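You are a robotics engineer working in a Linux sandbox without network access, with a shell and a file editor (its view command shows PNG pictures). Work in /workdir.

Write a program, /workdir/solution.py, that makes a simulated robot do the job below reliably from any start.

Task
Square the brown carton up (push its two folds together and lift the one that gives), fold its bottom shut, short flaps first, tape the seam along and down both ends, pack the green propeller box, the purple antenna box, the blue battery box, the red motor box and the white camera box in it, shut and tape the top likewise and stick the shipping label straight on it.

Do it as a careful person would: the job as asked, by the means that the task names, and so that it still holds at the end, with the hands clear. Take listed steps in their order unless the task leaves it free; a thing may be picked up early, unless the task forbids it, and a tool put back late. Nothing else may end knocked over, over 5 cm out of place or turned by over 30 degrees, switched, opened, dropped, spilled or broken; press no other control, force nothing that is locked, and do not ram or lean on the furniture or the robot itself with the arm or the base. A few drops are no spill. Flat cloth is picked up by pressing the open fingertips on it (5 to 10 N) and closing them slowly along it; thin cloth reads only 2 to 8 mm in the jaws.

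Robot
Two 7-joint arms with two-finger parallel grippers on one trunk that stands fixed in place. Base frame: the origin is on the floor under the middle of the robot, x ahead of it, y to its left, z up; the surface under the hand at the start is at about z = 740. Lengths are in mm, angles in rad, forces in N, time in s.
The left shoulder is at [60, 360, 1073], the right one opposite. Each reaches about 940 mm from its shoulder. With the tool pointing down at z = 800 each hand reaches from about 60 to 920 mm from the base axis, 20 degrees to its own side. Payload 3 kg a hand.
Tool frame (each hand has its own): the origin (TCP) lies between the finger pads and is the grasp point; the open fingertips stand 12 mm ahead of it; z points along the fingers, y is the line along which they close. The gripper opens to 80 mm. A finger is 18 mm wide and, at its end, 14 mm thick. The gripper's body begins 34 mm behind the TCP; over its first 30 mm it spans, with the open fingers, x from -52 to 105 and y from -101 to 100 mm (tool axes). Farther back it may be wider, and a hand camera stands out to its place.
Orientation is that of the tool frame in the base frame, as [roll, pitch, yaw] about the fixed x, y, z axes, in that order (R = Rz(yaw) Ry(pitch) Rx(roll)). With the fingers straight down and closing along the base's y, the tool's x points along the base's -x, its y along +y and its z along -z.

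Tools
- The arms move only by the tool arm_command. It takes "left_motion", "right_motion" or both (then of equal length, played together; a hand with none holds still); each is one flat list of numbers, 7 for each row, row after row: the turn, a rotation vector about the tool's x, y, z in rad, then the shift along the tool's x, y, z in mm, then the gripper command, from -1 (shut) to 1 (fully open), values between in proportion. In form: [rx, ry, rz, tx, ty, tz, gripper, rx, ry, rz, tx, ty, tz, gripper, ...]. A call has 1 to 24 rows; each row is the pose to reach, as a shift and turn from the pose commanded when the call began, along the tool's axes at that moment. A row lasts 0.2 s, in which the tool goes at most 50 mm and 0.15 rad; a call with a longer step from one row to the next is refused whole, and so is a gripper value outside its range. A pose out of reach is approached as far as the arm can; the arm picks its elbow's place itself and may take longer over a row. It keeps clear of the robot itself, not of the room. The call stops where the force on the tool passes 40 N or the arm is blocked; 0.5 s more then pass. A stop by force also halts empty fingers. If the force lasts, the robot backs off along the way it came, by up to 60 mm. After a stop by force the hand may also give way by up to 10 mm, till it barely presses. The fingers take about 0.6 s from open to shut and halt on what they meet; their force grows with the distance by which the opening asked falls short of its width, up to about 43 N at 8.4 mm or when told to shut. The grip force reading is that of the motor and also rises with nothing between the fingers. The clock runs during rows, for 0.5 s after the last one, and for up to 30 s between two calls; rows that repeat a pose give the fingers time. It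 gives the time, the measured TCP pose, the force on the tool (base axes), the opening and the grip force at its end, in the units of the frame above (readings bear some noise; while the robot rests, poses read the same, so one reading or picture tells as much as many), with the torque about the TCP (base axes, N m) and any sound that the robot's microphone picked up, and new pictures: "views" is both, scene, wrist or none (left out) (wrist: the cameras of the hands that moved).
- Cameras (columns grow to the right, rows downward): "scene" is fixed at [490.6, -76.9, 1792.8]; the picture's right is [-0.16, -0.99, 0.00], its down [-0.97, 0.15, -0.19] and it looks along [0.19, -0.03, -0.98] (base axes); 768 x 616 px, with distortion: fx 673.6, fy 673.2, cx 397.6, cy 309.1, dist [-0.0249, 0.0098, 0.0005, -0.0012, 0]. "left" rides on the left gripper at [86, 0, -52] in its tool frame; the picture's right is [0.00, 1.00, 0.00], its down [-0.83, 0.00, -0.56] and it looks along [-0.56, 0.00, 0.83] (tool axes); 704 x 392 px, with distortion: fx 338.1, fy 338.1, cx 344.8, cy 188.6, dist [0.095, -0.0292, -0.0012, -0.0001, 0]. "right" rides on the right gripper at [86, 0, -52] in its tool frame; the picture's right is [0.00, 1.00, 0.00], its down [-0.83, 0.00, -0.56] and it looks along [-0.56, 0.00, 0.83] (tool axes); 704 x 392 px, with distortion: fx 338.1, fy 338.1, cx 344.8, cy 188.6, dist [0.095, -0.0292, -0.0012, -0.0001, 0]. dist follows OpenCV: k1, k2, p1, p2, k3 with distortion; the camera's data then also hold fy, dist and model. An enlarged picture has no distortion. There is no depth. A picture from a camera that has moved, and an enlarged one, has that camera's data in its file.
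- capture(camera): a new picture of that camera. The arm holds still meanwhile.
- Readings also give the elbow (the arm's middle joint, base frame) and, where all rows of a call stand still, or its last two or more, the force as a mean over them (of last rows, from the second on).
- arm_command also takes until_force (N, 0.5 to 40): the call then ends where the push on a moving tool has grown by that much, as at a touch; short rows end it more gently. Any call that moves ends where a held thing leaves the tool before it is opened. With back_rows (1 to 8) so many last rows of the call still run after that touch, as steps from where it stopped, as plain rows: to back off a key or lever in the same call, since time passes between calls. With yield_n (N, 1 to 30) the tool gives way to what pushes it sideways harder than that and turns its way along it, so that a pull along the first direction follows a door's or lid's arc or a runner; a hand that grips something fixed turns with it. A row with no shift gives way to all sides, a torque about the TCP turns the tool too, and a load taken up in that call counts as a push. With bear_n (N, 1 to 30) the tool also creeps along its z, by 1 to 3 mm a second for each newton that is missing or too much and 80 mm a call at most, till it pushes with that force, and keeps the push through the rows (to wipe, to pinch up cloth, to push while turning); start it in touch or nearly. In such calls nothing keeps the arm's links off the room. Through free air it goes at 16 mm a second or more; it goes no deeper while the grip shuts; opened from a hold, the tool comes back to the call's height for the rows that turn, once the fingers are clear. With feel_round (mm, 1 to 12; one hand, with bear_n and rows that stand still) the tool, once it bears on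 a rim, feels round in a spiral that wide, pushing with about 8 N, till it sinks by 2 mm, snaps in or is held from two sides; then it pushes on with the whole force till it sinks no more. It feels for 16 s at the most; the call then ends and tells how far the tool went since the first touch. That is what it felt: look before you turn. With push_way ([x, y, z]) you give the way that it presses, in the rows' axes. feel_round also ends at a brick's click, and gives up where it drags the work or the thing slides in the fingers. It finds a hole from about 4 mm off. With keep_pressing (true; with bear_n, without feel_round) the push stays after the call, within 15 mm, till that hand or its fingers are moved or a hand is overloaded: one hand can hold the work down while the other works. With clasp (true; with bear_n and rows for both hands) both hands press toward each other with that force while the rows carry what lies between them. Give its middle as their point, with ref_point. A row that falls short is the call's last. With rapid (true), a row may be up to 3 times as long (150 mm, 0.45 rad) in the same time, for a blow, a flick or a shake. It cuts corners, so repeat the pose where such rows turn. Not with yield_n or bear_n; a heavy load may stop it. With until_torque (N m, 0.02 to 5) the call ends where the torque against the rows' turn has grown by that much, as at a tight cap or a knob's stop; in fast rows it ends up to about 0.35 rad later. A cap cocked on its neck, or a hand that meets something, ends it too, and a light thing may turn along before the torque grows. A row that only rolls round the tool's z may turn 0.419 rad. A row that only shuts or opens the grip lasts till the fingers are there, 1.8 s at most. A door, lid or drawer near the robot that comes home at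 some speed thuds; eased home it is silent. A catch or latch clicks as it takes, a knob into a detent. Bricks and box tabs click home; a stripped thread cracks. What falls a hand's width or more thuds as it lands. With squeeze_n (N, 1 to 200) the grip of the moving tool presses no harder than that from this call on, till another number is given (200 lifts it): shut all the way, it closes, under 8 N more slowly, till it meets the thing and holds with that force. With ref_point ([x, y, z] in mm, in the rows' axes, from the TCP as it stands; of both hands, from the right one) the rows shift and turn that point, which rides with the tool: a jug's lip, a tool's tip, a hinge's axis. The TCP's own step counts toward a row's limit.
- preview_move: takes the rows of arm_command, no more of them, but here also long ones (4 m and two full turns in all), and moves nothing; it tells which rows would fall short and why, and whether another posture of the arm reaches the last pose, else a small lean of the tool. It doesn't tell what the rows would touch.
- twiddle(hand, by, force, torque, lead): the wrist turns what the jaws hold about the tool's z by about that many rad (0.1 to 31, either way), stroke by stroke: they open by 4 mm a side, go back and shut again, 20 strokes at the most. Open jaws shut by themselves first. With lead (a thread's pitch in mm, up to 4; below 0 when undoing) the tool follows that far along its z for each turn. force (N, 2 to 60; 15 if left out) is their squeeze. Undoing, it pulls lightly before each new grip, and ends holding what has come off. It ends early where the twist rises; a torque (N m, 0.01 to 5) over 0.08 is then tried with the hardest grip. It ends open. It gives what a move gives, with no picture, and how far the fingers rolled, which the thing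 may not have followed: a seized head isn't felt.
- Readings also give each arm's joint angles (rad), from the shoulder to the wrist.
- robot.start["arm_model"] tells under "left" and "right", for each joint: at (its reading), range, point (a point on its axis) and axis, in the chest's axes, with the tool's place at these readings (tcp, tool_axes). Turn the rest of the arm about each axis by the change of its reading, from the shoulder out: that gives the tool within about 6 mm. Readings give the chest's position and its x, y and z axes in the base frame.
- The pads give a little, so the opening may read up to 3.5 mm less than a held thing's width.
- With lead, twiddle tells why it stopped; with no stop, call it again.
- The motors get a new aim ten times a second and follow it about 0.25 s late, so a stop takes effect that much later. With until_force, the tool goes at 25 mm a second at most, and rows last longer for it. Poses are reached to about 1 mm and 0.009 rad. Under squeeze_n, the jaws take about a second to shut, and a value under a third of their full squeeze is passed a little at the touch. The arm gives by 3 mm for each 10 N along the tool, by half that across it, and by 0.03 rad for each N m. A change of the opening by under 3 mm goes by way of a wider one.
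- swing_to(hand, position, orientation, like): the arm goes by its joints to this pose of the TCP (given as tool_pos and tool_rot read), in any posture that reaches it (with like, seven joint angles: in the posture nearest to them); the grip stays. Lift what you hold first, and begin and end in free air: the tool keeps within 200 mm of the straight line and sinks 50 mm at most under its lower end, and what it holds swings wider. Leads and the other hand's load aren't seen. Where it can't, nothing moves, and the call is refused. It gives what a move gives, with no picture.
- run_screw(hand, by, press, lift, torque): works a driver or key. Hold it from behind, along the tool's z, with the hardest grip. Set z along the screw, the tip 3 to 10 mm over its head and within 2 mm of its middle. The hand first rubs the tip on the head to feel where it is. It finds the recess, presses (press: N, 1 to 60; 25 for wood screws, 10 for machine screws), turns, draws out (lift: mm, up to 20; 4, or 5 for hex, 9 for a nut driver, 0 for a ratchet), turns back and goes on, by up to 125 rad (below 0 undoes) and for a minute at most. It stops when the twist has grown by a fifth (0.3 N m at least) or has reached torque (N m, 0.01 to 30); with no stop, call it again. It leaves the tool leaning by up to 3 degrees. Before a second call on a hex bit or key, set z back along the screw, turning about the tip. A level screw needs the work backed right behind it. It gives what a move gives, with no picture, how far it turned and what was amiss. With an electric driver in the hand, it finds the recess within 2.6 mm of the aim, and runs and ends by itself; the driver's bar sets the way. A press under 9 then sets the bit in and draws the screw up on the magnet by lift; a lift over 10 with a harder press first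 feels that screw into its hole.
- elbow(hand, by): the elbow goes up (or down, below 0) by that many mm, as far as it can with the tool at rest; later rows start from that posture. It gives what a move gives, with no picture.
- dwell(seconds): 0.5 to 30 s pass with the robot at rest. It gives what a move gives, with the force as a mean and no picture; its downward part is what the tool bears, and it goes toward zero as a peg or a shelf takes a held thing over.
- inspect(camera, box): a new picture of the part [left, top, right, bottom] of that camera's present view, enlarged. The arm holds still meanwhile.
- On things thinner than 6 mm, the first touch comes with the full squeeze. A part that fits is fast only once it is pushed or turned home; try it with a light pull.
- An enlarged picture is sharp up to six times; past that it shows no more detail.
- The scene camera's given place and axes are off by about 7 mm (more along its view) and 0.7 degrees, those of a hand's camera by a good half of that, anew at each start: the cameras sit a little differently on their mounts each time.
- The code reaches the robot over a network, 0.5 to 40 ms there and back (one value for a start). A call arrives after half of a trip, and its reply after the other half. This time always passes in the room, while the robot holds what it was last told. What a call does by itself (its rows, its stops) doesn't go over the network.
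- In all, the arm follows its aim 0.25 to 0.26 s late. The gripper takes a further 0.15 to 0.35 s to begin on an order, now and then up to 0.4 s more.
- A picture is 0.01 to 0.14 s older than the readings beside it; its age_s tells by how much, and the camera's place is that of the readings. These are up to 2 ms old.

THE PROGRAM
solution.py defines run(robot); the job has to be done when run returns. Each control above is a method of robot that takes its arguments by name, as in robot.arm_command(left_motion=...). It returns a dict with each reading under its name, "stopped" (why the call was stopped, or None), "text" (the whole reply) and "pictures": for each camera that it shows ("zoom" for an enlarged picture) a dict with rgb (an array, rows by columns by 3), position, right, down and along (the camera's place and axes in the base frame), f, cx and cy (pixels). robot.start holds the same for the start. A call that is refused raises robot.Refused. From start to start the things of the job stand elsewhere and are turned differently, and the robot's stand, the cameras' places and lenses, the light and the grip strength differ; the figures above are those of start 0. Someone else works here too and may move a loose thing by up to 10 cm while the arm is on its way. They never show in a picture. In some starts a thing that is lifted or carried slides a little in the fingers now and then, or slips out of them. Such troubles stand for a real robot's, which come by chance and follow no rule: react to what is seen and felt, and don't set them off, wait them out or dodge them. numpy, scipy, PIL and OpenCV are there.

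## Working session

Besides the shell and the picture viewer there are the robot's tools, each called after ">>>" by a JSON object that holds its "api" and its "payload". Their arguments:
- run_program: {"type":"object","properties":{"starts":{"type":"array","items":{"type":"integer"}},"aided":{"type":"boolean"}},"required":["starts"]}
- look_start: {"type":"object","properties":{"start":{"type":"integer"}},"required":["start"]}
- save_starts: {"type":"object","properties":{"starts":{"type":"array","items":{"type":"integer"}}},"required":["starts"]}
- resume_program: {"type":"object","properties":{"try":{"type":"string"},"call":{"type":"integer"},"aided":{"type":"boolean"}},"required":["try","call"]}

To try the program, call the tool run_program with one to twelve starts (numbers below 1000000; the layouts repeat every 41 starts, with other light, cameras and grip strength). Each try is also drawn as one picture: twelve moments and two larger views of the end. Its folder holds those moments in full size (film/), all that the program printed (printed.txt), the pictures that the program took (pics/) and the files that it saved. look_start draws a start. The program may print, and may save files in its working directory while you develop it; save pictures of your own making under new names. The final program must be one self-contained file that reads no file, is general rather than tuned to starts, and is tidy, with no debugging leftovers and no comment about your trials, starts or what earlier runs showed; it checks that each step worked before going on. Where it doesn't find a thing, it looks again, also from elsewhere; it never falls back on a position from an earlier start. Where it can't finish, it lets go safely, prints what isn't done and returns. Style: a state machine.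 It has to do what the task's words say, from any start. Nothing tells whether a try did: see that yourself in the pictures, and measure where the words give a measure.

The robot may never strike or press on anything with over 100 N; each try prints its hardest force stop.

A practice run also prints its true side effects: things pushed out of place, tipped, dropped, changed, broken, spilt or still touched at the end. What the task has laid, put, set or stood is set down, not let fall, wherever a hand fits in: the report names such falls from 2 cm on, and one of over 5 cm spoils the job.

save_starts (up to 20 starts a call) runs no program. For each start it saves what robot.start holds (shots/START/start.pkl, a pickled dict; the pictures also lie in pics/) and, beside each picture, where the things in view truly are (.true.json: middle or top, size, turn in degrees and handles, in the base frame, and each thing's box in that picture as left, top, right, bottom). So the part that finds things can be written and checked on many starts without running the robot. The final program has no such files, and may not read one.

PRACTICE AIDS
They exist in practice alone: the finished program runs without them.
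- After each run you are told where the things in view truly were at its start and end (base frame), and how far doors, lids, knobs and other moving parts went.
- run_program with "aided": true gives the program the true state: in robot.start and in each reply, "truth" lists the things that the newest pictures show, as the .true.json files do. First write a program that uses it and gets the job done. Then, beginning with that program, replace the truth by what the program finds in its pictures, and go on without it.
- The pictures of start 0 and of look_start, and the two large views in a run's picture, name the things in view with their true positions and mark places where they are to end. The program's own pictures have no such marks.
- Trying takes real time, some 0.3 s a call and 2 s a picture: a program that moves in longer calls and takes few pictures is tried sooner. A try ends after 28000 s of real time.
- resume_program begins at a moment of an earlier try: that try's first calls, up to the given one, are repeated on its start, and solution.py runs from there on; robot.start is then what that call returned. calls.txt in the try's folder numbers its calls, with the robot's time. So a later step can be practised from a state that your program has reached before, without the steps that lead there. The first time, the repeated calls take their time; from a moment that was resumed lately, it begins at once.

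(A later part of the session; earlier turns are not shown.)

```bash
cd /workdir && sed -n 288,432p src/70*
```

```text
        table.choose_spot()
        self.squaring_place = table.choose_squaring_place()
        return 'clear'

    def clear(self):
        """Move the boxes out of the room that the work on the carton needs, to places from which they can be packed."""
        table = self.table
        self.route = table.choose_route(self.carton.place, self.squaring_place)
        needed = np.vstack([balls_within(np.vstack(table.work_balls()), table.spot), table.sweep(self.route),
                            balls_within(table.squaring_balls(), self.squaring_place)])

        def room(name, place):
            return clearance(needed, placed(table.shape(name).hull, place))

        def good(name, place, margin=25):
            return room(name, place) > margin and table.packing_grasp(name, place, table.spot)

        names = [name for name in BOXES if not good(name, table.places[name], 8)]
        if names:
            self.make(table.rearrangement(names, good, self.carton_blocks()))
            return 'clear'
        return 'slide'

    def slide(self):
        """Slide the flat carton to the place where it is squared."""
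        before = self.carton.place
        self.locate_carton()
        here = self.carton.place
        if here.gap(before) > 25:
            return 'clear'
        if here.gap(self.squaring_place) < 15 and abs(wrap(here.yaw - self.squaring_place.yaw)) < 7:
            return 'square'
        route = [here._replace(yaw=self.route[0].yaw + wrap(here.yaw - self.route[0].yaw)), *self.route[1:]]
        quarter = 90 * round((45 - (route[0].yaw + route[-1].yaw) / 2) / 90)
        press = fingertip([0, -25, TABLE + 12], downward(quarter), 80)
        path = [press.within(a.toward(b, share)) for a, b in zip(route, route[1:]) for share in np.linspace(0, 1, 5)]
        self.travel(left=REST['left'], right=path[0].shifted(50 * Z))
        self.press_and_slide('right', path, 12, 12)
        self.carton = self.carton._replace(place=route[-1])
        self.locate_carton()
        self.route = [self.carton.place, self.squaring_place]
        return 'slide'

    def square(self):
        """Push the folds together, lift the one that gives, and bend the carton past square."""
        arms, before = self.arms, self.carton.place
        self.locate_carton(self.pictures_from(**{hand: fold_pose(hand, 2, 0, -10).within(before).shifted(170 * Z).opened(80)
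                                                 for hand in HANDS}))
        place = self.carton.place
        if place.gap(before) > 25:
            return 'clear'
        for gap, up, step in ((14, 20, 48), (10, 5, 10), (7, 1.5, 3), (5, 0, 2)):
            arms.both(lambda hand: [fold_pose(hand, 2, 0, -gap).shifted(up * Z)], place, step=step)
        arms.both(squaring_path, place, step=12, turn=4.5, loaded=True)
        for hand, shifts in (('right', ((0, -30, 0), (0, -50, 20), (0, -100, 50))), ('left', ((0, 25, 0), (0, 60, 100)))):
            arms.go(hand, *(arms.aim[hand].shifted(place.axes @ shift) for shift in shifts), step=6, loaded=True)
        self.carton = Carton('lying', place.moved(0, 46), skew=-16)
        return 'assess'

    def assess(self):
        """See how the carton lies, and go on from there."""
        spot, place = self.table.spot, self.carton.place
        if 'square the carton' in self.todo:
            flat = place if self.carton.attitude == 'flat' else place.moved(0, -46)
            guesses = [Carton('flat', flat)] + [Carton('lying', flat.moved(0, 46), skew=skew) for skew in (-8, -25, -34)]
        elif 'tape the bottom' in self.todo:
            guesses = [Carton('lying', self.squaring_place.moved(0, 46), skew=-8), Carton('inverted', spot.moved(turn=90))]
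        else:
            guesses = [Carton('inverted', place, SHUT), Carton('upright', spot)]
        self.locate_carton(others=guesses)
        attitude = self.carton.attitude
        if attitude != 'flat':
            self.finished('square the carton')
        if attitude == 'inverted':
            return 'fold_shorts' if 'tape the bottom' in self.todo else 'flip'
        return {'flat': 'clear', 'lying': 'stand', 'upright': 'spread'}[attitude]

    def stand(self):
        """Stand the carton on the spot, bottom up and crosswise."""
        lying, spot = self.carton, self.table.spot
        middle = TABLE + CARD / 2 + HALF_SHORT * np.cos(np.radians(lying.skew))
        start = lying.place.moved(0, STAND_OFFSET * np.tan(np.radians(lying.skew)))
        self.carry(clasp_pose, HALF_LONG + CARD / 2, (start, middle + STAND_OFFSET, -45),
                   (spot.moved(STAND_OFFSET), MIDDLE['inverted'] - 1, 45), TABLE + 190)
        self.carton = Carton('inverted', spot.moved(turn=90), skew=3)
        return 'assess'

    def fold_shorts(self):
        attitude = self.carton.attitude
        least, rest = {'inverted': (84, 90), 'upright': (44, 52)}[attitude]
        for _ in range(3):
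            place = self.carton.place
            self.travel(**{hand: short_flap_path(hand, attitude)[0].within(place) for hand in HANDS})
            self.arms.both(lambda hand: short_flap_path(hand, attitude)[1:2], place)
            self.arms.both(lambda hand: short_flap_path(hand, attitude)[2:], place, step=10)
            self.carton = self.carton._replace(flaps=(rest, rest, *self.carton.flaps[2:]))
            self.locate_carton()
            if min(self.carton.flaps[:2]) > least:
                break
        return 'turn' if attitude == 'inverted' else 'fold_longs'

    def turn(self):
        """Turn the inverted carton lengthwise by one of its long flaps."""
        here, spot = self.carton.place, self.table.spot
        if here.gap(spot) < 15 and abs(here.yaw - spot.yaw) < 6:
            return 'fold_longs'
        wall = rot(Z, -self.carton.skew) @ [0, -HALF_SHORT, MIDDLE['inverted'] + LONG_HINGE]
        grasp = Pose(wall + rot(X, -self.carton.flaps[2]) @ Z * 63, DOWN, 50)
        self.travel(left=REST['left'], right=grasp.within(here).back(60))
        self.pick_up('right', grasp.within(here), CARD, 200)
        del self.loads['right']
        held = grasp.opened(0)
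        self.arms.go('right', *(held.shifted(6 * Z).within(here.toward(spot, share)) for share in np.linspace(0, 1, 19)),
                     held.within(spot), loaded=True)
        self.arms.grip('right', 40)
        self.carton = self.carton._replace(place=spot)
        self.locate_carton()
        return 'turn'

    def fold_longs(self):
        """Bend the long flaps flat; the left hand then holds both down while the right one leaves."""
        arms = self.arms
        if self.visits['fold_longs', self.todo[0]] > 1 or self.todo[0].startswith('tape'):
            self.locate_carton(others=[self.carton._replace(flaps=AJAR)])
        attitude, place, flaps, _ = self.carton
        paths = {hand: [pose.within(place) for pose in closing_path(hand, attitude, angle)]
                 for hand, angle in zip(HANDS, flaps[:1:-1])}

        def close(*hands):
            self.travel(**{hand: paths[hand][0] for hand in hands})
            arms.move({hand: paths[hand][1:2] for hand in hands})
            arms.move({hand: paths[hand][2:3] for hand in hands}, step=15)
            if arms.move({hand: paths[hand][3:] for hand in hands}, step=15, loaded=True, until_force=22):
                raise Trouble('the long flaps do not go down')

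        if attitude == 'upright' and min(flaps[2:]) < -25:
            hold = [pose.within(place) for pose in holding_path()]
            self.travel(left=hold[0], right=paths['right'][0])
            arms.go('left', hold[1])
            arms.go('left', *hold[2:], step=8)
            close('right')
            arms.go('left', hold[0].shifted(place.axes @ [0, 100, 30]), loaded=True)
            close('left')
        else:
            close(*HANDS)
```

```bash
cd /workdir && cat src/50* src/60*
```

```text
# ---------------------------------------------------------------- arms

REST = {hand: Pose(np.array([500, -50 + 530 * SIDE[hand], HIGH]), downward(-60 * SIDE[hand]), 80) for hand in HANDS}


class Trouble(Exception):
    """A step did not go as it should."""


class OutOfReach(Trouble):
    """An arm could not follow its path."""


class Arms:
    """Moves the hands along poses given in the base frame."""

    def __init__(self, robot):
        self.robot, self.reply = robot, robot.start
        self.aim = {hand: self.pose(hand) for hand in HANDS}

    def pose(self, hand):
        axes = Rotation.from_euler('xyz', self.reply[hand + '_tool_rot']).as_matrix()
        return Pose(np.array(self.reply[hand + '_tool_pos'], float), axes, self.opening(hand))

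    def opening(self, hand):
        return self.reply[hand + '_opening']

    def force(self, hand):
        return np.array(self.reply.get(hand + '_mean force', self.reply[hand + '_contact_force']))

    def _resume_from_reading(self, hand):
        self.aim[hand] = self.pose(hand).opened(self.aim[hand].opening)

    def _rows(self, paths, step, turn):
        """Cut the paths into rows. Paths with equally many poses keep in step."""
        legs = {}
        for hand, path in paths.items():
            legs[hand], last = [], self.aim[hand]
            for pose in path:
                pose = pose.opened(last.opening) if pose.opening is None else pose
                angle = np.degrees(Rotation.from_matrix(last.axes.T @ pose.axes).magnitude())
                count = max(np.linalg.norm(pose.point - last.point) / step, angle / turn, 1)
                legs[hand].append((last, pose, math.ceil(count)))
                last = pose
        in_step = len({len(path) for path in paths.values()}) == 1
        rows = {hand: [] for hand in paths}
        for hand in paths:
            for k, (last, pose, count) in enumerate(legs[hand]):
                count = max(other[k][2] for other in legs.values()) if in_step else count
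                rows[hand] += [last.toward(pose, share) for share in np.arange(1, count + 1) / count]
        length = max((len(r) for r in rows.values()), default=0)
        return {hand: r + r[-1:] * (length - len(r)) for hand, r in rows.items()}, length

    def move(self, paths, step=48, turn=8.4, loaded=False, **options):
        """Follow a path of poses with each given hand. Tells whether a force that was asked for ended it.

        In free air the move also makes up for the arm's present error; a loaded move keeps the arm's tension.
        """
        if not loaded:
            for hand in paths:
                self._resume_from_reading(hand)
        rows, length = self._rows(paths, step, turn)
        for first in range(0, length, 24):
            motions = {}
            for hand in paths:
                start, numbers = self.aim[hand], []
                for row in rows[hand][first:first + 24]:
                    numbers += [*Rotation.from_matrix(start.axes.T @ row.axes).as_rotvec(),
                                *(row.point - start.point) @ start.axes, np.clip(row.opening / 40 - 1, -1, 1)]
                    self.aim[hand] = row
                motions[hand + '_motion'] = [float(n) for n in numbers]
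            self.reply = self.robot.arm_command(**motions, **options)
            stopped = self.reply['stopped']
            shorts = {hand: np.linalg.norm(self.pose(hand).point - self.aim[hand].point) for hand in paths}
            gave_way = stopped or 'bear_n' in options
            for hand, short in shorts.items():
                if gave_way or short > (7 if f'{hand} hand out of reach' in self.reply['text'] else 25):
                    self._resume_from_reading(hand)
            if max(shorts.values()) > 25 and not gave_way:
                raise OutOfReach(f'the {max(shorts, key=shorts.get)} hand fell {max(shorts.values()):.0f} mm short')
            if stopped and 'as was asked' in stopped:
                return True
            if stopped:
                raise Trouble(stopped)
        return False

    def go(self, hand, *path, **options):
        return self.move({hand: path}, **options)

    def both(self, path_of, place, **options):
        """Move both hands along the paths that a function gives for each, in a place's frame."""
        return self.move({hand: [pose.within(place) for pose in path_of(hand)] for hand in HANDS}, **options)

    def touch(self, hand, pose, force, **options):
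        return self.go(hand, pose, until_force=force, step=3, loaded=True, **options)

    def bear(self, hand, path, way, force, **options):
        """Follow a path while pressing along a way with a force."""
        push_way = [float(n) for n in way @ self.pose(hand).axes]
        self.go(hand, *path, bear_n=force, push_way=push_way, **options)

    def grip(self, hand, opening, **options):
        """Work the fingers where the hand is. Gives the opening that they reach."""
        self.go(hand, *[self.aim[hand].opened(opening)] * 3, loaded=True, **options)
        return self.opening(hand)

    def rise(self, hands, height):
        """Lift hands to a height. If an arm cannot follow, they are set more upright on the way."""
        def paths(tilt):
            poses = {hand: self.pose(hand).opened(None) for hand in hands}
            return {hand: [drawn_in(hand, pose.righted(tilt).raised(height))] for hand, pose in poses.items()
                    if pose.point[2] < height - 15}

        try:
            self.move(paths(0))
        except OutOfReach:
            self.move(paths(35))

    def joints(self, hand):
        return np.array(self.reply[hand + '_joint angles'])

    def _turning_path(self, hand, pose):
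        """A straight path to a pose, along which the wrist's joints turn evenly."""
        start, first, last = self.pose(hand), self.joints(hand), easy_posture(hand, pose)[0]
        forearms = [Rotation.from_matrix(p.axes) * wrist_turn(hand, q).inv() for p, q in ((start, first), (pose, last))]
        sway = (forearms[0].inv() * forearms[1]).as_rotvec()
        path = []
        for share in np.arange(1, 6) / 5:
            turn = forearms[0] * Rotation.from_rotvec(sway * share) * wrist_turn(hand, first + (last - first) * share)
            path.append(Pose(start.point + (pose.point - start.point) * share, turn.as_matrix(), pose.opening))
        return path

    def _awkward(self, hand, wound):
        """Whether the arm is in a posture from which it may not follow: shoulder wound up or wrist turned over."""
        joints, easy = self.joints(hand), easy_posture(hand, self.pose(hand))[0]
        return abs(joints[2]) > wound or joints[5] < -.2 and abs(joints[4] - easy[4]) > 1.2

    def travel(self, poses, height=HIGH):
        """Bring hands to poses by way of a safe height. An arm that fares badly starts anew from the easy posture."""
        stuck = []
        for last_try in (False, True):
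            self.rise(poses, height)
            for hand in poses:
                if hand in stuck or self._awkward(hand, 1.7):
                    self.swing(hand)
            try:
                self.move({hand: self._turning_path(hand, drawn_in(hand, pose.raised(height))) + [pose]
                           for hand, pose in poses.items()})
            except OutOfReach:
                if last_try:
                    raise
            stuck = [hand for hand, pose in poses.items()
                     if self._awkward(hand, 2.3) or np.linalg.norm(self.pose(hand).point - pose.point) > 25]
            if not stuck:
                break
        for hand in poses:
            self._raise_elbow(hand)

    def _raise_elbow(self, hand):
        """An elbow that has sunk inward would be in the other arm's way."""
        inward = SIDE[hand] * unit(np.cross(self.pose(hand).back(207).point - SHOULDERS[hand], Z))
        if self.joints(hand)[1] > .3 and (self.reply[hand + '_elbow'] - SHOULDERS[hand]) @ inward > 60:
            self.reply = self.robot.elbow(hand=hand, by=150)

    def swing(self, hand):
        """Go by the joints into the easy posture, well out on the hand's own side, if there is a way."""
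        for shift in ((0, 0, 50), (120, -100 * SIDE[hand], 120)):
            aside = REST[hand].shifted(shift)
            try:
                self.reply = self.robot.swing_to(
                    hand=hand, position=[float(n) for n in aside.point],
                    orientation=[float(n) for n in Rotation.from_matrix(aside.axes).as_euler('xyz')],
                    like=[float(n) for n in easy_posture(hand, aside)[0]])
            except self.robot.Refused:
                continue
            self._resume_from_reading(hand)
            if self.reply['stopped']:
                raise Trouble(self.reply['stopped'])
            return

# ---------------------------------------------------------------- planning

WORK_POSES, TAPING_POSES = work_poses()
SPREAD = (0, 0, -75, -75)       # the top flaps during packing
# Per box: the pitch at which it is taken by its end (None: upright, in the middle), and the hand's x and y in the
# carton. The two long boxes go on the floor and the others on top of them, where the fingers can set them down.
PACKING = {'green': (24, 34, -26), 'purple': (28, 28, 26), 'blue': (None, 12, 26),
           'red': (None, 25, -24), 'white': (None, -25, -25)}
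# A thing goes to a place while a hand goes from one pose to another; the way is 'dragged', 'low' or 'high'.
Move = namedtuple('Move', 'name hand way start end place')


class Table:
    """What stands where, and the places and grasps that follow from it."""

    def __init__(self):
        self.edge = None
        self.shapes = {'feeder': feeder_shape(), 'board': board_shape(), 'shirts': shirts_shape()}
        self.lies = {'gun': READY, **BOXES}         # for a box, its length, width and height as it lies
        self.places = {}
        self.spot = None            # where the carton is worked on
        self.gun_home = None

    def shape(self, name):
        if name in BOXES:
            return box_shape(name, self.lies[name])
        return gun_shape(self.lies[name]) if name == 'gun' else self.shapes[name]

    def hull(self, name):
        return placed(self.shape(name).hull, self.places[name])

    def blocks(self, without=()):
        return [block for name in self.places if name not in without for block in self.hull(name)]

    def fixtures(self, without=()):
        return self.blocks((*BOXES, *without))

    def loose_boxes(self):
        return [name for name in BOXES if name in self.places]

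    def work_balls(self):
        """The room that the hands, the gun and the carton need, in the frame of the spot."""
        hands = balls_along(WORK_POSES['left'] + WORK_POSES['right'])
        turning = np.column_stack([circle(0, 0, TABLE + 5, 138, 30), np.zeros(30)])
        floor = np.array([(x, y, TABLE + 5, 20) for x in range(-100, 101, 40) for y in range(-70, 71, 35)])
        gun = np.vstack([balls_along(p.opened(22) for p in TAPING_POSES)] + [gun_balls(p) for p in TAPING_POSES])
        return np.vstack([hands, turning, floor]), gun

    def room_at_gun(self, spot):
        """Between the right arm at the gun and the left one that holds the flaps of the carton down."""
        grasp = gun_grasp().within(self.places['gun'])
        return between_balls(np.vstack([arm_balls('right', pose) for pose in (grasp, grasp.back(35))]),
                             arm_balls('left', straddle_pose('upright').within(spot)))

    def choose_spot(self):
        """The place for the carton with the most room and reach to spare."""
        hands, gun = self.work_balls()
        pinch = label_pinch_pose().within(self.places['feeder'])
        pinch = balls_along([pinch, pinch.back(50)])
        shut = [Block.spanning((-109, 109), (-79, 79), (TABLE, top_of('upright')))]
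        filling = [Pose(np.array([x, -26, TABLE + 72]), downward(180 * (x < 0))) for x in (-35, 35)]
        filling += short_flap_path('left', 'upright')[:2]
        clasp = flip_pose('left', HALF_SHORT, MIDDLE['upright'] + FLIP_OFFSET, 0)
        fixtures, but_gun = self.fixtures(), self.fixtures(['gun'])

        def spare(spot):
            reach = [reach_left('right', p.within(spot)) for p in TAPING_POSES + WORK_POSES['right'][-3:]]
            reach += [reach_left('left', p.within(spot)) for p in filling]
            rooms = [min(reach) - 5, 515 - max(reach), spot.x - 130 - self.edge]
            if min(rooms) > -10:
                rooms += [clearance(balls_within(hands, spot), fixtures), clearance(balls_within(gun, spot), but_gun),
                          clearance(pinch, placed(shut, spot)), 55 - 100 * easy_posture('left', clasp.within(spot))[1],
                          self.room_at_gun(spot) + 10]
            return -np.log(np.exp(-np.array(rooms) / 8).sum()) * 8 - 100 * (len(rooms) == 3) - spot.yaw / 5

        spots = itertools.product(range(490, 611, 12), range(-290, -30, 15), (20, 23, 26, 30))
        self.spot = max((Place(*spot) for spot in spots), key=spare)
        return spare(self.spot)

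    def squaring_balls(self):
        """The room needed to square the carton and to clasp it, in the flat carton's frame."""
        poses = [pose for hand in HANDS for pose in squaring_path(hand)[::4] + [fold_pose(hand, 2, 0, -12)]]
        poses += [clasp_pose(hand, half, TABLE + 120, -45).shifted(62 * Y) for hand in HANDS for half in (105, 140)]
        return np.vstack([balls_along(poses), block_balls(flat_shape().hull)])

    def choose_squaring_place(self):
        balls, fixtures = self.squaring_balls(), self.fixtures()

        def worth(place):
            room = min(clearance(balls_within(balls, place), fixtures), place.x - self.edge - 85, 25)
            return room - (place.gap(Place(max(self.spot.x - 60, 480), self.spot.y - 50, 0)) + 4 * abs(place.yaw)) / 15

        places = itertools.product(range(440, 581, 20), range(-350, -49, 15), (-16, -8, 0, 8, 16))
        return max((Place(*place) for place in places), key=worth)

    @staticmethod
    def sweep(route):
        rim = block_balls(flat_shape().hull, 20)
        rim = rim[rim[:, 2] > TABLE + 10]
        return np.vstack([balls_within(rim, a.toward(b, share)) for a, b in zip(route, route[1:])
                          for share in np.linspace(0, 1, 2 + int(a.gap(b) / 15 + abs(a.yaw - b.yaw) / 4))])

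    def choose_route(self, start, goal):
        """A way to slide the flat carton that touches no fixture and few boxes."""
        start = start._replace(yaw=goal.yaw + wrap(start.yaw - goal.yaw))
        fixtures = self.fixtures()

        def cost(route):
            balls = self.sweep(route)
            struck = sum(clearance(balls, self.hull(name)) < 8 for name in self.loose_boxes())
            length = sum(a.gap(b) for a, b in zip(route, route[1:]))
            return 20 * max(0, 8 - clearance(balls, fixtures)) + 10 * struck + length / 25

        routes = [[start, goal]]
        for x, y in itertools.product((-50, 0, 50), (-50, 0, 50, 100)):
            middle = Place(max(goal.x + x, self.edge + 75), goal.y + y, 0)
            routes.append([start, middle._replace(yaw=start.yaw), middle._replace(yaw=goal.yaw), goal])
        return min(routes, key=cost)

    @staticmethod
    def roomiest(hand, options, obstacles):
        """The best of some ways to take hold of a thing, or None if none is free."""
        best, most = None, -np.inf
        for pose, awkward in sorted(options, key=lambda option: option[1]):
            if 15 - awkward > most:
                balls = balls_along([pose, pose.back(30), pose.back(70), pose.shifted(40 * Z), pose.shifted(90 * Z)])
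                balls = np.vstack([balls, forearm_balls(hand, pose)])
                room = min(clearance(balls, obstacles), np.min(balls[:, 2] - balls[:, 3]) - TABLE, 15)
                if room > 4 and room - awkward > most:
                    best, most = pose, room - awkward
        return best

    def packing_grasp(self, name, place, carton):
        """The grasp with which a box can go straight into the carton, once those before it are packed."""
        pitch = PACKING[name][0]
        before = list(BOXES)[:list(BOXES).index(name) + 1]
        obstacles = self.blocks(before) + placed(carton_shape('upright', SPREAD).blocks, carton)
        options = grasps('left', place, self.lies[name], [pitch or 0], (0, -8, 8), at_end=pitch is not None)
        return self.roomiest('left', options, obstacles)

    def lifting_grasp(self, hand, name, place, obstacles):
        options = grasps(hand, place, self.lies[name], (0, 15, -15, 30, -30, 45, -45), (0, -8, 8, -15, 15, -20, 20))
        return self.roomiest(hand, options, obstacles)

    def rim(self, name, place):
        return block_balls(placed(self.shape(name).hull, place), 12)

    def lifts(self, hand, name, obstacles, good):
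        """Moves that lift a box to a good, free place."""
        here = self.places[name]
        grasp = self.lifting_grasp(hand, name, here, obstacles)
        if grasp is None:
            return
        places = [Place(x, y, here.yaw + azimuth - azimuth_of(grasp.axes)) for azimuth in (45, 0, -45, -90, -135, -180)
                  for x in np.arange(max(self.edge + 70, 330), self.edge + 420, 25)
                  for y in np.arange(self.spot.y + 125, self.places['shirts'].y + 130, 25)]
        for place in sorted(places, key=lambda p: p.gap(here) + abs(wrap(p.yaw - here.yaw)) / 2):
            pose = grasp.carried(here, place)
            if (within_reach(hand, pose) and clearance(self.rim(name, place), obstacles) > 45
                    and clearance(balls_along([pose, pose.back(50)]), obstacles) > 10 and good(place)):
                yield Move(name, hand, 'high', grasp, pose, place)

    def drags(self, hand, name, obstacles, good):
        """Moves that draw a thing along the table to a good place. The fingers press behind its middle, lest it tip."""
        here = self.places[name]
        least = min(clearance(self.rim(name, here), obstacles) - 1, 8)
        options = sorted(presses(hand, here, self.shape(name).tops), key=lambda option: option[1])
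        poses = [pose for pose, _ in options if self.roomiest(hand, [(pose, 0)], obstacles)]
        for length, way in itertools.product((35, 60, 100, 150, 200) if poses else (), circle(0, 0, 0, 1, 16)):
            track = [Place(*(here() + way * d)[:2], here.yaw) for d in np.linspace(length, 0, length // 12)]
            if (track[0].x > self.edge + 60 and clearance(self.rim(name, track[0]), obstacles) > 12
                    and clearance(np.vstack([self.rim(name, p) for p in track]), obstacles) > least and good(track[0])):
                for pose in (pose.shifted(-behind * way) for behind in (10, 3) for pose in poses):
                    path = [pose.carried(here, place) for place in track]
                    if (within_reach(hand, path[0]) and self.roomiest(hand, [(pose, 0)], obstacles)
                            and clearance(balls_along(path[::2]), obstacles) > 4):
                        yield Move(name, hand, 'dragged', pose, path[0], track[0])

    def rearrangement(self, names, good, carton):
        """A move that brings one of some boxes to a good place.

        Failing that, it brings one to where the left hand can lift it, or else takes a neighbour away.
        """
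        obstacles = {name: self.blocks([name]) + carton for name in self.loose_boxes()}

        def liftable(name, place):
            return self.lifting_grasp('left', name, place, obstacles[name])

        def gap(place):
            return min(place.gap(self.places[name]) for name in names)

        def aside(name, place):
            return gap(place) > 190 and good(name, place)

        stuck = [name for name in names if not liftable(name, self.places[name])]
        neighbours = [name for name in obstacles if 0 < gap(self.places[name]) < 170]
        neighbours.sort(key=lambda name: gap(self.places[name]))
        for goal, chosen in ((good, names), (liftable, stuck), (aside, neighbours)):
            for means, hand, name in itertools.product((self.lifts, self.drags), HANDS, chosen):
                for move in means(hand, name, obstacles[name], functools.partial(goal, name)):
                    return move
        raise Trouble('found no way to move the box that is ' + ' or '.join(names))

    def choose_gun_way(self, grasp, carton, attitude, blocks):
        """The low way for the gun that keeps farthest from the carton, the fixtures and the left arm."""
        obstacles, left = self.fixtures(['gun']) + blocks, arm_balls('left', straddle_pose(attitude).within(carton))

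        def cost(end):
            rooms = [min(clearance(np.vstack([gun_balls(pose), hand_balls(pose.opened(22))]), obstacles),
                         between_balls(arm_balls('right', pose), left), reach_left('right', pose))
                     for pose in gun_way(grasp, carton, *end)]
            return np.square(np.minimum(rooms, 40) - 40).sum() + np.hypot(end[0] + 20, end[1] + 190)

        return gun_way(grasp, carton, *min(itertools.product(range(-140, 101, 40), range(-280, -159, 30)), key=cost))

    def gun_move(self, carton):
        """The next move that brings the gun toward its home and onto its plate."""
        here, home, lie = self.places['gun'], self.gun_home, self.lies['gun']
        obstacles, grasp = self.blocks(['gun']) + carton, gun_grasp(lie, 48)

        def free(pose):
            return within_reach('right', pose) and self.roomiest('right', [(pose, 0)], obstacles)

        if not free(grasp.within(here)):
            for move in self.drags('right', 'gun', obstacles, lambda p: p.y > home.y - 20 and free(grasp.within(p))):
                return move
            raise Trouble('found no way to get at the gun')
        release = Pose(at_height(GUN_GRIP, TABLE + lie.release), rot(X, lie.tip) @ downward(0, -GUN_TILT - 1), 48)
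        shifts = itertools.product(range(-150, 1, 50), range(0, 81, 40), (0, -20, 20, 180)) if lie.tip else [(0, 0, 0)]
        for x, y, turn in sorted(shifts, key=lambda shift: np.linalg.norm(np.subtract(shift, (0, max(lie.tip, 0), 0)))):
            place = Place(home.x + x, home.y + y, here.yaw + wrap(home.yaw + turn - here.yaw))
            if not lie.tip or free(release.within(place)) and clearance(self.rim('gun', place), obstacles) > 35:
                sweep = np.vstack([self.rim('gun', here.toward(place, share)) for share in np.linspace(.1, .9, 9)])
                low = abs(place.yaw - here.yaw) < 70 and clearance(sweep, obstacles) > 20
                return Move('gun', 'right', 'low' if low else 'high', grasp.within(here), release.within(place), place)
        raise Trouble('found no room to turn the gun over')
```

>>> {"api": "resume_program", "payload": {"try": "runs/071_start35", "call": 173, "aided": true}}

```text
start 35: the program ran to its end; ended at 534 s after 111 calls; force stops 0; side effects: none; picture: runs/073_start35/film.png
truly, at the start (base frame, mm): brown carton middle [636.0, -118.0, 742.0], turned 172.0 degrees; green propeller box middle [670.0, 161.0, 752.0], turned -130.0 degrees; brown carton inside top [643.0, -74.0, 818.0], turned 172.0 degrees; purple antenna box middle [518.0, 269.0, 753.0], turned 62.0 degrees; blue battery box middle [559.0, 82.0, 756.0], turned 40.0 degrees; red motor box middle [633.0, 261.0, 757.0], turned -13.0 degrees; white camera box middle [442.0, 144.0, 756.0], turned 78.0 degrees; shipping label middle [796.0, 166.0, 815.0], turned -61.0 degrees; folded orange t-shirt middle [635.0, 453.0, 792.0], turned -90.0 degrees; folded orange t-shirt middle [635.0, 448.0, 771.0], turned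 -89.0 degrees; brown carton back wall middle [488.0, -97.0, 751.0], turned to 178.0 degrees (shut 90.0, open 0.0); folded orange t-shirt middle [635.0, 454.0, 750.0], turned -91.0 degrees; brown carton back top flap middle [475.0, -184.0, 751.0], turned to 0.0 degrees (shut 90.0, open 0.0); brown carton back bottom flap middle [501.0, -9.0, 751.0], turned to 0.0 degrees (shut 90.0, open 0.0); brown carton left wall middle [666.0, -123.0, 748.0], turned to 2.0 degrees (shut 90.0, open 0.0); brown carton front top flap middle [623.0, -206.0, 742.0], turned to 0.0 degrees (shut 90.0, open 0.0)
truly, at the end (base frame, mm): brown carton middle [473.0, -97.0, 866.0], turned -154.0 degrees; green propeller box middle [656.0, 153.0, 752.0], turned -90.0 degrees; brown carton inside top [507.0, -166.0, 911.0], turned -154.0 degrees; purple antenna box middle [518.0, 269.0, 753.0], turned 62.0 degrees; blue battery box middle [355.0, 130.0, 756.0], turned 0.0 degrees; red motor box middle [633.0, 261.0, 757.0], turned -13.0 degrees; white camera box middle [442.0, 144.0, 756.0], turned 78.0 degrees; shipping label middle [796.0, 166.0, 815.0], turned -61.0 degrees; brown carton left bottom flap middle [565.0, -136.0, 911.0], turned to 92.8 degrees (shut 90.0, open 0.0); brown carton right bottom flap middle [443.0, -199.0, 911.0], turned to 93.7 degrees (shut 90.0, open 0.0); brown carton front bottom flap middle [490.0, -131.0, 917.0], turned to 90.4 degrees (shut 90.0, open 0.0); brown carton left wall middle [600.0, -120.0, 866.0], turned to 87.4 degrees (shut 90.0, open 0.0); brown carton right wall middle [408.0, -214.0, 866.0], turned to 87.4 degrees (shut 90.0, open 0.0); brown carton back bottom flap middle [518.0, -203.0, 917.0], turned to 90.1 degrees (shut 90.0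, open 0.0); brown carton back wall middle [535.0, -238.0, 866.0], turned to 92.6 degrees (shut 90.0, open 0.0); brown carton left top flap middle [600.0, -120.0, 782.0], turned to 0.0 degrees (shut 90.0, open 0.0)
truly, parts that move: brown carton back wall turns from 90 (shut) to 0 (open) degrees: 178 at the start, 73.5 to 178 on the way, 92.6 at the end; brown carton back top flap turns from 90 (shut) to 0 (open) degrees: 0 at the start, -0.1 to 2.1 on the way, 1 at the end; brown carton back bottom flap turns from 90 (shut) to 0 (open) degrees: 0 at the start, -1.2 to 90.4 on the way, 90.1 at the end; brown carton left wall turns from 90 (shut) to 0 (open) degrees: 2 at the start, 2 to 106.5 on the way, 87.4 at the end; brown carton front top flap turns from 90 (shut) to 0 (open) degrees: 0 at the start, -1.6 to 2.2 on the way, 0.6 at the end; brown carton left top flap turns from 90 (shut) to 0 (open) degrees: 0 at the start, 0 to 0 on the way, 0 at the end; brown carton right bottom flap turns from 90 (shut) to 0 (open) degrees: -0 at the start, -0 to 172 on the way, 93.7 at the end; brown carton front bottom flap turns from 90 (shut) to 0 (open) degrees: 0 at the start, -1.3 to 90.4 on the way, 90.4 at the end
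end t 534 calls 282
```

View /workdir/runs/073_start35/film.png

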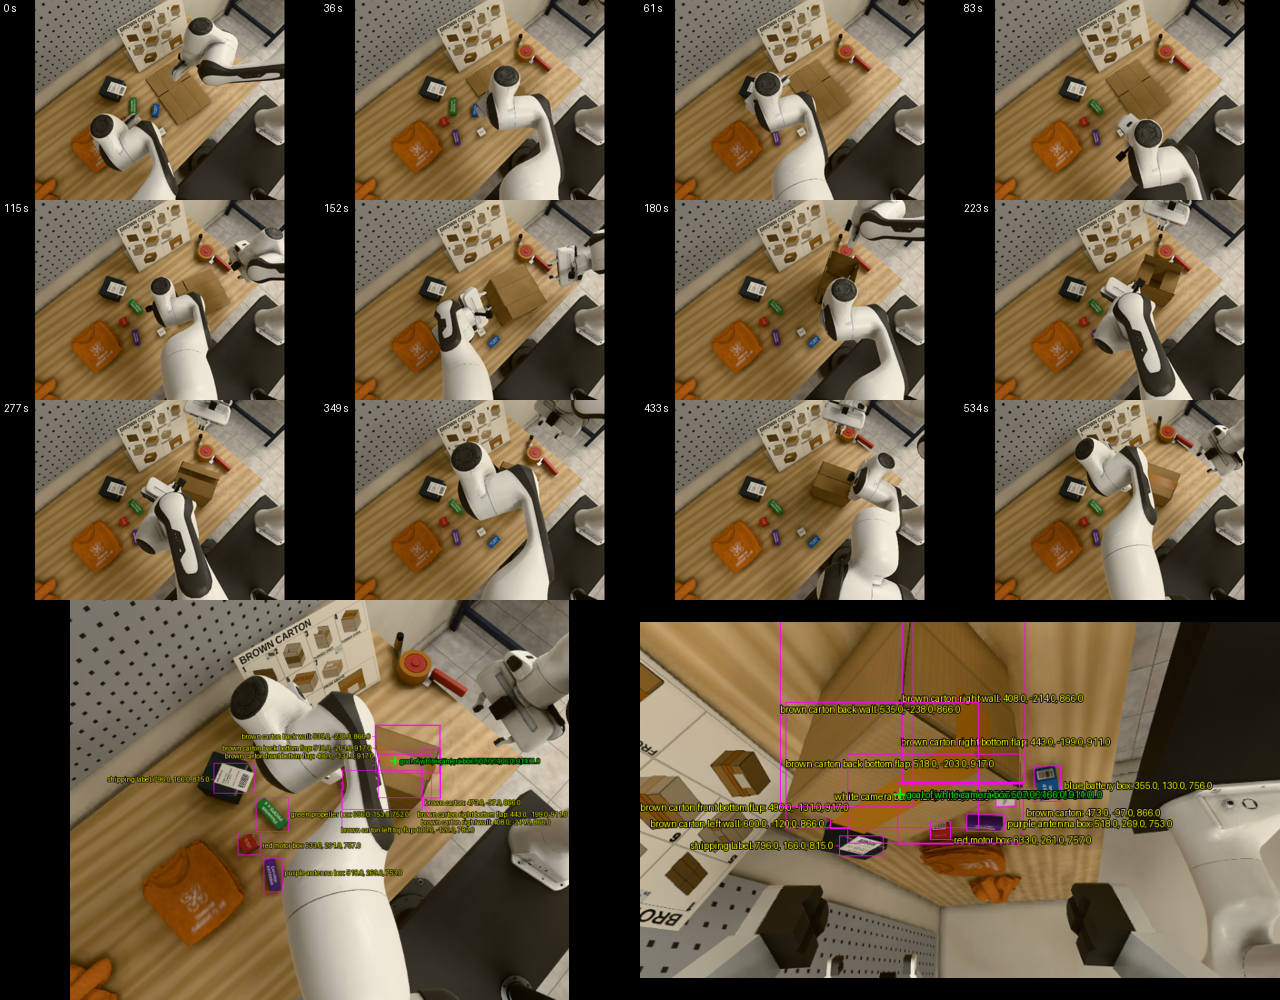

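```bash
cd /workdir && cat > dev/cl.sh <<'E'
#!/bin/bash
# compact log
grep -v "^     " runs/$1/log.txt | sed -E 's/ q\[[^]]*\]//g; s/, /,/g; s/  +/ /g; s/>travel:[0-9]+//g; s/>look:[0-9]+>capture:[0-9]+//; s/; the commanded.*//' | grep -v "fold_longs:\|>roll:" | cut -c1-${2:-200}
E
chmod +x dev/cl.sh; dev/cl.sh 073_start35 | head -60; cat runs/073_start35/printed.txt | head
```

```text
STATE fetch_gun call 173 t 0
174 t332 fetch_gun:2113>locate_carton:1675>pictures_from:1641 | L [513.3,36.5,1155.1] F[-0.1,-0.6,0.2] o80.1 | R [512.4,-311.9,1157.3] F[-0.4,-0.7,0.5] o79.7
175 t332 capture fetch_gun:2113>locate_carton:1675>pictures_from:1642 left
176 t332 capture fetch_gun:2113>locate_carton:1675>pictures_from:1642 right
 FIT inv [531.0,-152.6,25.2] [80,78,52,51] sk10 ev 0.32 cpu 2 true y-155 t90 mid[502.5,-167.5] bbf=53.3 bw=92.6 fbf=53 lbf=92.9 lw=87.4 rbf=93.8 rw=87.4
177 t336 fetch_gun:2114>rest:1729 | L [497.7,480.0,1109.0] F[0.7,1.4,0.6] o80.1
178 t336 capture fetch_gun:2115>find:1708 right
 REC gun False [676.7,-546.7,6.1] 0 err [999.0] cpu 0.2 true []
179 t340 fetch_gun:2115>find:1711>pictures_from:1641 | R [554.4,-544.0,1097.8] F[0.5,0.3,0.6] o79.7
180 t340 capture fetch_gun:2115>find:1711>pictures_from:1642 right
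 REC gun True [534.4,-453.2,3.2] 0 err [2.4,-2.2,11.2] cpu 0.6 true ([532.0,-451.0,769.0],-8.0,0)
 MOVE gun Lie(height=29,slope=0,roll=0,tip=0,release=29) low [495.4,-473.0,769.0] [676.7,-546.7,6.1] cpu 0.0
181 t343 fetch_gun:2119>make:1764>reach_for:1718 | R [452.6,-476.5,892.4] F[-0.1,0.8,1.0] o47.7
182 t343 capture fetch_gun:2119>make:1764>reach_for:1719>find:1708 right
STATE fetch_gun call 182 t 343
183 t345 fetch_gun:2113>locate_carton:1675>pictures_from:1641>rise:1275 | R [455.0,-479.6,1110.0] F[-0.9,-0.3,-1.0] o47.7
184 t349 fetch_gun:2113>locate_carton:1675>pictures_from:1641 | L [532.3,24.3,1156.1] F[0.4,-0.5,0.8] o80.1 | R [530.2,-324.5,1156.5] F[-0.3,0.1,0.9] o79.6
185 t349 capture fetch_gun:2113>locate_carton:1675>pictures_from:1642 left
186 t349 capture fetch_gun:2113>locate_carton:1675>pictures_from:1642 right
 FIT inv [505.3,-164.5,24.9] [83,81,52,52] sk7 ev 0.54 cpu 3 true y-155 t90 mid[502.5,-167.5] bbf=53.3 bw=92.6 fbf=53 lbf=92.9 lw=87.4 rbf=93.8 rw=87.4
187 t355 fetch_gun:2114>rest:1729 | L [502.3,478.4,1108.8] F[0.1,-0.2,0.1] o80.1
188 t355 capture fetch_gun:2115>find:1708 right
 REC gun False [535.9,-447.7,-6.6] 0 err [999.0] cpu 0.2 true ([532.0,-451.0,769.0],-8.0,0)
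189 t359 fetch_gun:2115>find:1711>pictures_from:1641 | R [413.0,-447.1,1098.0] F[0.2,-1.1,-0.8] o79.6
190 t359 capture fetch_gun:2115>find:1711>pictures_from:1642 right
 MOVE gun Lie(height=29,slope=0,roll=0,tip=0,release=29) low [492.3,-460.1,769.0] [676.7,-546.7,6.1] cpu 0.0
191 t362 fetch_gun:2119>make:1764>reach_for:1718 | R [449.6,-457.7,891.7] F[0.1,0.1,0.8] o47.3
192 t362 capture fetch_gun:2119>make:1764>reach_for:1719>find:1708 right
193 t364 fetch_gun:2119>make:1770>pick_up:1732 | R [480.8,-456.6,800.9] F[-0.2,-0.3,0.8] o47.3
194 t364 fetch_gun:2119>make:1770>pick_up:1733 | R [485.0,-460.3,792.4] F[-0.4,-0.3,-0.8] o47.3
195 t366 fetch_gun:2119>make:1770>pick_up:1734 | R [494.7,-462.7,770.9] F[-0.6,-0.8,0.6] o47.3
196 t368 fetch_gun:2119>make:1770>pick_up:1736>grip:1264 | R [494.3,-462.9,770.7] F[-0.7,-0.7,1.6] o22.1
197 t370 fetch_gun:2119>make:1771 | R [494.8,-462.5,820.7] F[0.1,0.1,-4.3] o21.8
198 t372 fetch_gun:2119>make:1774 | R [639.9,-567.6,809.3] F[0.2,0.3,-3.4] o21.8
199 t373 fetch_gun:2119>make:1775>set_down:1745 | R [638.1,-567.9,791.5] F[-0.1,-0.2,-4.1] o21.8
200 t375 fetch_gun:2119>make:1775>set_down:1746>touch:1255 | R [637.8,-569.5,770.7] F[-0.3,0.3,-3.1] o21.8 STOP stopped in row 9 (right hand): the force on the tool changed by as much as was asked
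201 t377 fetch_gun:2119>make:1775>set_down:1748>grip:1264 | R [636.9,-569.2,770.1] F[-0.1,0.1,2.1] o48.0
202 t378 fetch_gun:2119>make:1775>set_down:1749 | R [625.9,-572.0,806.5] F[0.4,-0.2,-0.1] o48.0
203 t380 fetch_gun:2119>make:1777 | R [608.9,-570.8,854.4] F[0.6,-0.6,-0.1] o79.9
204 t380 capture fetch_gun:2119>make:1778>find:1708 right
 REC gun True [677.7,-545.2,6.9] 0 err [4.7,2.8,0.9] cpu 0.2 true ([673.0,-548.0,769.0],6.0,0)
STATE fetch_gun call 204 t 380
205 t382 fetch_gun:2113>locate_carton:1675>pictures_from:1641>rise:1275 | R [610.2,-571.1,1111.5] F[0.4,-0.7,-1.1] o79.9
206 t385 fetch_gun:2113>locate_carton:1675>pictures_from:1641 | L [505.8,11.0,1155.5] F[0.2,0.6,-0.5] o80.1 | R [502.7,-340.5,1157.0] F[-0.2,-0.5,0.3] o79.9
207 t385 capture fetch_gun:2113>locate_carton:1675>pictures_from:1642 left
208 t385 capture fetch_gun:2113>locate_carton:1675>pictures_from:1642 right
 FIT inv [506.3,-164.1,25.0] [100,80,52,51] sk9 ev 0.51 cpu 2 true y-155 t90 mid[502.5,-167.5] bbf=53.3 bw=92.6 fbf=53 lbf=92.9 lw=87.4 rbf=93.8 rw=87.4
209 t390 fetch_gun:2114>rest:1729 | L [499.9,481.2,1113.0] F[-0.1,0.7,-0.1] o80.1
210 t390 capture fetch_gun:2115>find:1708 right
 REC gun False [677.7,-545.2,6.9] 0 err [999.0] cpu 0.2 true ([673.0,-548.0,769.0],6.0,0)
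211 t394 fetch_gun:2115>find:1711>pictures_from:1641 | R [557.5,-544.8,1097.8] F[0.7,0.1,0.0] o79.9
212 t394 capture fetch_gun:2115>find:1711>pictures_from:1642 right
STATE fold_longs call 212 t 394
 FIT inv [506.8,-164.8,25.1] [95,82,52,51] sk9 ev 0.50 cpu 2 true y-155 t90 mid[502.5,-167.5] bbf=53.3 bw=92.6 fbf=53 lbf=92.9 lw=87.4 rbf=93.8 rw=87.4
STATE take_gun call 231 t 433
232 t434 take_gun:2032>reach_for:1718>rise:1275 | (l F[0.0,0.0,13.0]) | R [650.9,-297.4,1111.4] F[-0.7,-0.1,-0.2] o5.2
233 t439 take_gun:2032>reach_for:1718 | (l F[0.0,0.0,14.0]) | R [636.6,-627.2,884.0] F[-0.7,-0.4,0.0] o60.2
234 t439 capture take_gun:2032>reach_for:1719>find:1708 right
235 t441 take_gun:2036>pick_up:1732 | (l F[-0.0,-0.0,15.0]) | R [626.7,-566.5,804.5] F[0.3,1.2,-1.4] o60.2
236 t442 take_gun:2036>pick_up:1733 | (l F[-0.0,0.0,14.0]) | R [628.9,-568.1,792.0] F[-0.1,-0.2,0.5] o60.2
end t 534 calls 282
```

>>> {"api": "resume_program", "payload": {"try": "runs/069_start2", "call": 171, "aided": true}}

```text
start 2: the program ran to its end; ended at 427 s after 55 calls; force stops 0; side effects: none; picture: runs/074_start2/film.png
truly, at the start (base frame, mm): brown carton middle [524.0, -166.0, 742.0], turned -117.0 degrees; green propeller box middle [529.0, 105.0, 752.0], turned -103.0 degrees; brown carton inside top [485.0, -146.0, 818.0], turned -117.0 degrees; purple antenna box middle [655.0, 175.0, 753.0], turned 75.0 degrees; blue battery box middle [669.0, -17.0, 756.0], turned 168.0 degrees; red motor box middle [644.0, 85.0, 757.0], turned -74.0 degrees; white camera box middle [483.0, 177.0, 756.0], turned 177.0 degrees; shipping label middle [748.0, 70.0, 815.0], turned -90.0 degrees; brown carton left top flap middle [614.0, -178.0, 748.0], turned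 to 0.0 degrees (shut 90.0, open 0.0); brown carton front top flap middle [603.0, -206.0, 742.0], turned to 0.0 degrees (shut 90.0, open 0.0); brown carton left wall middle [538.0, -139.0, 748.0], turned to 2.0 degrees (shut 90.0, open 0.0); folded orange t-shirt middle [635.0, 353.0, 792.0], turned -90.0 degrees; brown carton back top flap middle [535.0, -340.0, 751.0], turned to 0.0 degrees (shut 90.0, open 0.0); brown carton left bottom flap middle [462.0, -100.0, 748.0], turned to 0.0 degrees (shut 90.0, open 0.0); folded orange t-shirt middle [635.0, 348.0, 771.0], turned -89.0 degrees; brown carton back wall middle [456.0, -299.0, 751.0], turned to 178.0 degrees (shut 90.0, open 0.0)
truly, at the end (base frame, mm): brown carton middle [476.0, -74.0, 866.0], turned -149.0 degrees; green propeller box middle [529.0, 105.0, 752.0], turned -103.0 degrees; brown carton inside top [516.0, -139.0, 911.0], turned -149.0 degrees; purple antenna box middle [411.0, 262.0, 753.0], turned 89.0 degrees; blue battery box middle [669.0, -17.0, 756.0], turned 168.0 degrees; red motor box middle [644.0, 85.0, 757.0], turned -74.0 degrees; white camera box middle [483.0, 177.0, 756.0], turned 177.0 degrees; shipping label middle [748.0, 70.0, 815.0], turned -90.0 degrees; brown carton back bottom flap middle [531.0, -175.0, 917.0], turned to 90.3 degrees (shut 90.0, open 0.0); brown carton right bottom flap middle [455.0, -178.0, 911.0], turned to 93.8 degrees (shut 90.0, open 0.0); brown carton back wall middle [551.0, -208.0, 866.0], turned to 92.5 degrees (shut 90.0, open 0.0); brown carton front bottom flap middle [496.0, -106.0, 917.0], turned to 90.4 degrees (shut 90.0, open 0.0); brown carton right wall middle [422.0, -196.0, 866.0], turned to 87.5 degrees (shut 90.0, open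 0.0); brown carton left bottom flap middle [571.0, -104.0, 911.0], turned to 92.7 degrees (shut 90.0, open 0.0); folded orange t-shirt middle [635.0, 353.0, 792.0], turned -90.0 degrees; brown carton left wall middle [605.0, -86.0, 866.0], turned to 87.5 degrees (shut 90.0, open 0.0)
truly, parts that move: brown carton left top flap turns from 90 (shut) to 0 (open) degrees: 0 at the start, 0 to 0 on the way, 0 at the end; brown carton front top flap turns from 90 (shut) to 0 (open) degrees: 0 at the start, -1.3 to 1.6 on the way, 0.6 at the end; brown carton left wall turns from 90 (shut) to 0 (open) degrees: 2 at the start, 2 to 106.1 on the way, 87.5 at the end; brown carton back top flap turns from 90 (shut) to 0 (open) degrees: 0 at the start, -0.4 to 1.5 on the way, 0.6 at the end; brown carton left bottom flap turns from 90 (shut) to 0 (open) degrees: 0 at the start, 0 to 172 on the way, 92.7 at the end; brown carton back wall turns from 90 (shut) to 0 (open) degrees: 178 at the start, 73.9 to 178 on the way, 92.5 at the end; brown carton back bottom flap turns from 90 (shut) to 0 (open) degrees: 0 at the start, -1.4 to 90.4 on the way, 90.3 at the end; brown carton front bottom flap turns from 90 (shut) to 0 (open) degrees: 0 at the start, -1.4 to 90.4 on the way, 90.4 at the end
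fetch_gun: found no way to get at the gun
fetch_gun: found no way to get at the gun
fetch_gun: found no way to get at the gun
fetch_gun: found no way to get at the gun
dev stop: fetch_gun found no way to get at the gun call 226
end t 426 calls 226
```

>>> {"api": "resume_program", "payload": {"try": "runs/071_start33", "call": 298, "aided": true}}

```text
start 33: the program ran to its end; ended at 734 s after 80 calls; force stops 0; side effects: none; picture: runs/075_start33/film.png
truly, at the start (base frame, mm): brown carton middle [602.0, -234.0, 742.0], turned -158.0 degrees; green propeller box middle [635.0, 177.0, 752.0], turned 89.0 degrees; brown carton inside top [586.0, -193.0, 818.0], turned -158.0 degrees; purple antenna box middle [480.0, 182.0, 753.0], turned 94.0 degrees; blue battery box middle [591.0, 31.0, 756.0], turned -100.0 degrees; red motor box middle [473.0, 22.0, 757.0], turned -66.0 degrees; white camera box middle [453.0, 107.0, 756.0], turned 144.0 degrees; shipping label middle [773.0, 105.0, 815.0], turned -105.0 degrees; brown carton front top flap middle [635.0, -317.0, 742.0], turned to 0.0 degrees (shut 90.0, open 0.0); brown carton left top flap middle [662.0, -302.0, 748.0], turned to 0.0 degrees (shut 90.0, open 0.0); brown carton back top flap middle [496.0, -372.0, 751.0], turned to 0.0 degrees (shut 90.0, open 0.0); brown carton left wall middle [630.0, -223.0, 748.0], turned to 2.0 degrees (shut 90.0, open 0.0); brown carton back wall middle [463.0, -290.0, 751.0], turned to 178.0 degrees (shut 90.0, open 0.0); brown carton left bottom flap middle [599.0, -144.0, 748.0], turned to 0.0 degrees (shut 90.0, open 0.0); brown carton front bottom flap middle [569.0, -152.0, 742.0], turned to 0.0 degrees (shut 90.0, open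 0.0); folded orange t-shirt middle [635.0, 353.0, 792.0], turned -90.0 degrees
truly, at the end (base frame, mm): brown carton middle [509.0, -197.0, 745.0], turned -108.0 degrees; green propeller box middle [637.0, 119.0, 752.0], turned 92.0 degrees; brown carton inside top [466.0, -186.0, 822.0], turned -108.0 degrees; purple antenna box middle [406.0, 201.0, 753.0], turned 90.0 degrees; blue battery box middle [604.0, 26.0, 756.0], turned -90.0 degrees; red motor box middle [380.0, 52.0, 757.0], turned -45.0 degrees; white camera box middle [453.0, 107.0, 756.0], turned 144.0 degrees; shipping label middle [773.0, 105.0, 815.0], turned -105.0 degrees; red tape gun middle [577.0, -358.0, 780.0], turned -135.0 degrees; brown carton back top flap middle [548.0, -367.0, 749.0], turned to 0.4 degrees (shut 90.0, open 0.0); brown carton back wall middle [464.0, -340.0, 749.0], turned to 178.0 degrees (shut 90.0, open 0.0); brown carton back bottom flap middle [379.0, -313.0, 749.0], turned to 0.1 degrees (shut 90.0, open 0.0); brown carton left bottom flap middle [437.0, -143.0, 753.0], turned to 0.1 degrees (shut 90.0, open 0.0); brown carton left wall middle [518.0, -168.0, 753.0], turned to 2.0 degrees (shut 90.0, open 0.0); brown carton front top flap middle [594.0, -223.0, 745.0], turned to 0.1 degrees (shut 90.0, open 0.0); label feeder middle [805.0, 97.0, 777.0], turned -105.0 degrees
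truly, parts that move: brown carton front top flap turns from 90 (shut) to 0 (open) degrees: 0 at the start, 0 to 0.1 on the way, 0.1 at the end; brown carton left top flap turns from 90 (shut) to 0 (open) degrees: 0 at the start, 0 to 0.1 on the way, 0.1 at the end; brown carton back top flap turns from 90 (shut) to 0 (open) degrees: 0 at the start, 0 to 0.4 on the way, 0.4 at the end; brown carton left wall turns from 90 (shut) to 0 (open) degrees: 2 at the start, 2 to 2 on the way, 2 at the end; brown carton back wall turns from 90 (shut) to 0 (open) degrees: 178 at the start, 178 to 178 on the way, 178 at the end; brown carton left bottom flap turns from 90 (shut) to 0 (open) degrees: 0 at the start, 0 to 0.1 on the way, 0.1 at the end; brown carton front bottom flap turns from 90 (shut) to 0 (open) degrees: 0 at the start, -0.1 to 0.1 on the way, -0 at the end; brown carton back bottom flap turns from 90 (shut) to 0 (open) degrees: 0 at the start, 0 to 0.1 on the way, 0.1 at the end
fetch_gun: the carton is not to be seen
fetch_gun: the carton is not to be seen
fetch_gun: the carton is not to be seen
fetch_gun: the carton is not to be seen
dev stop: fetch_gun the carton is not to be seen call 378
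end t 734 calls 378
```

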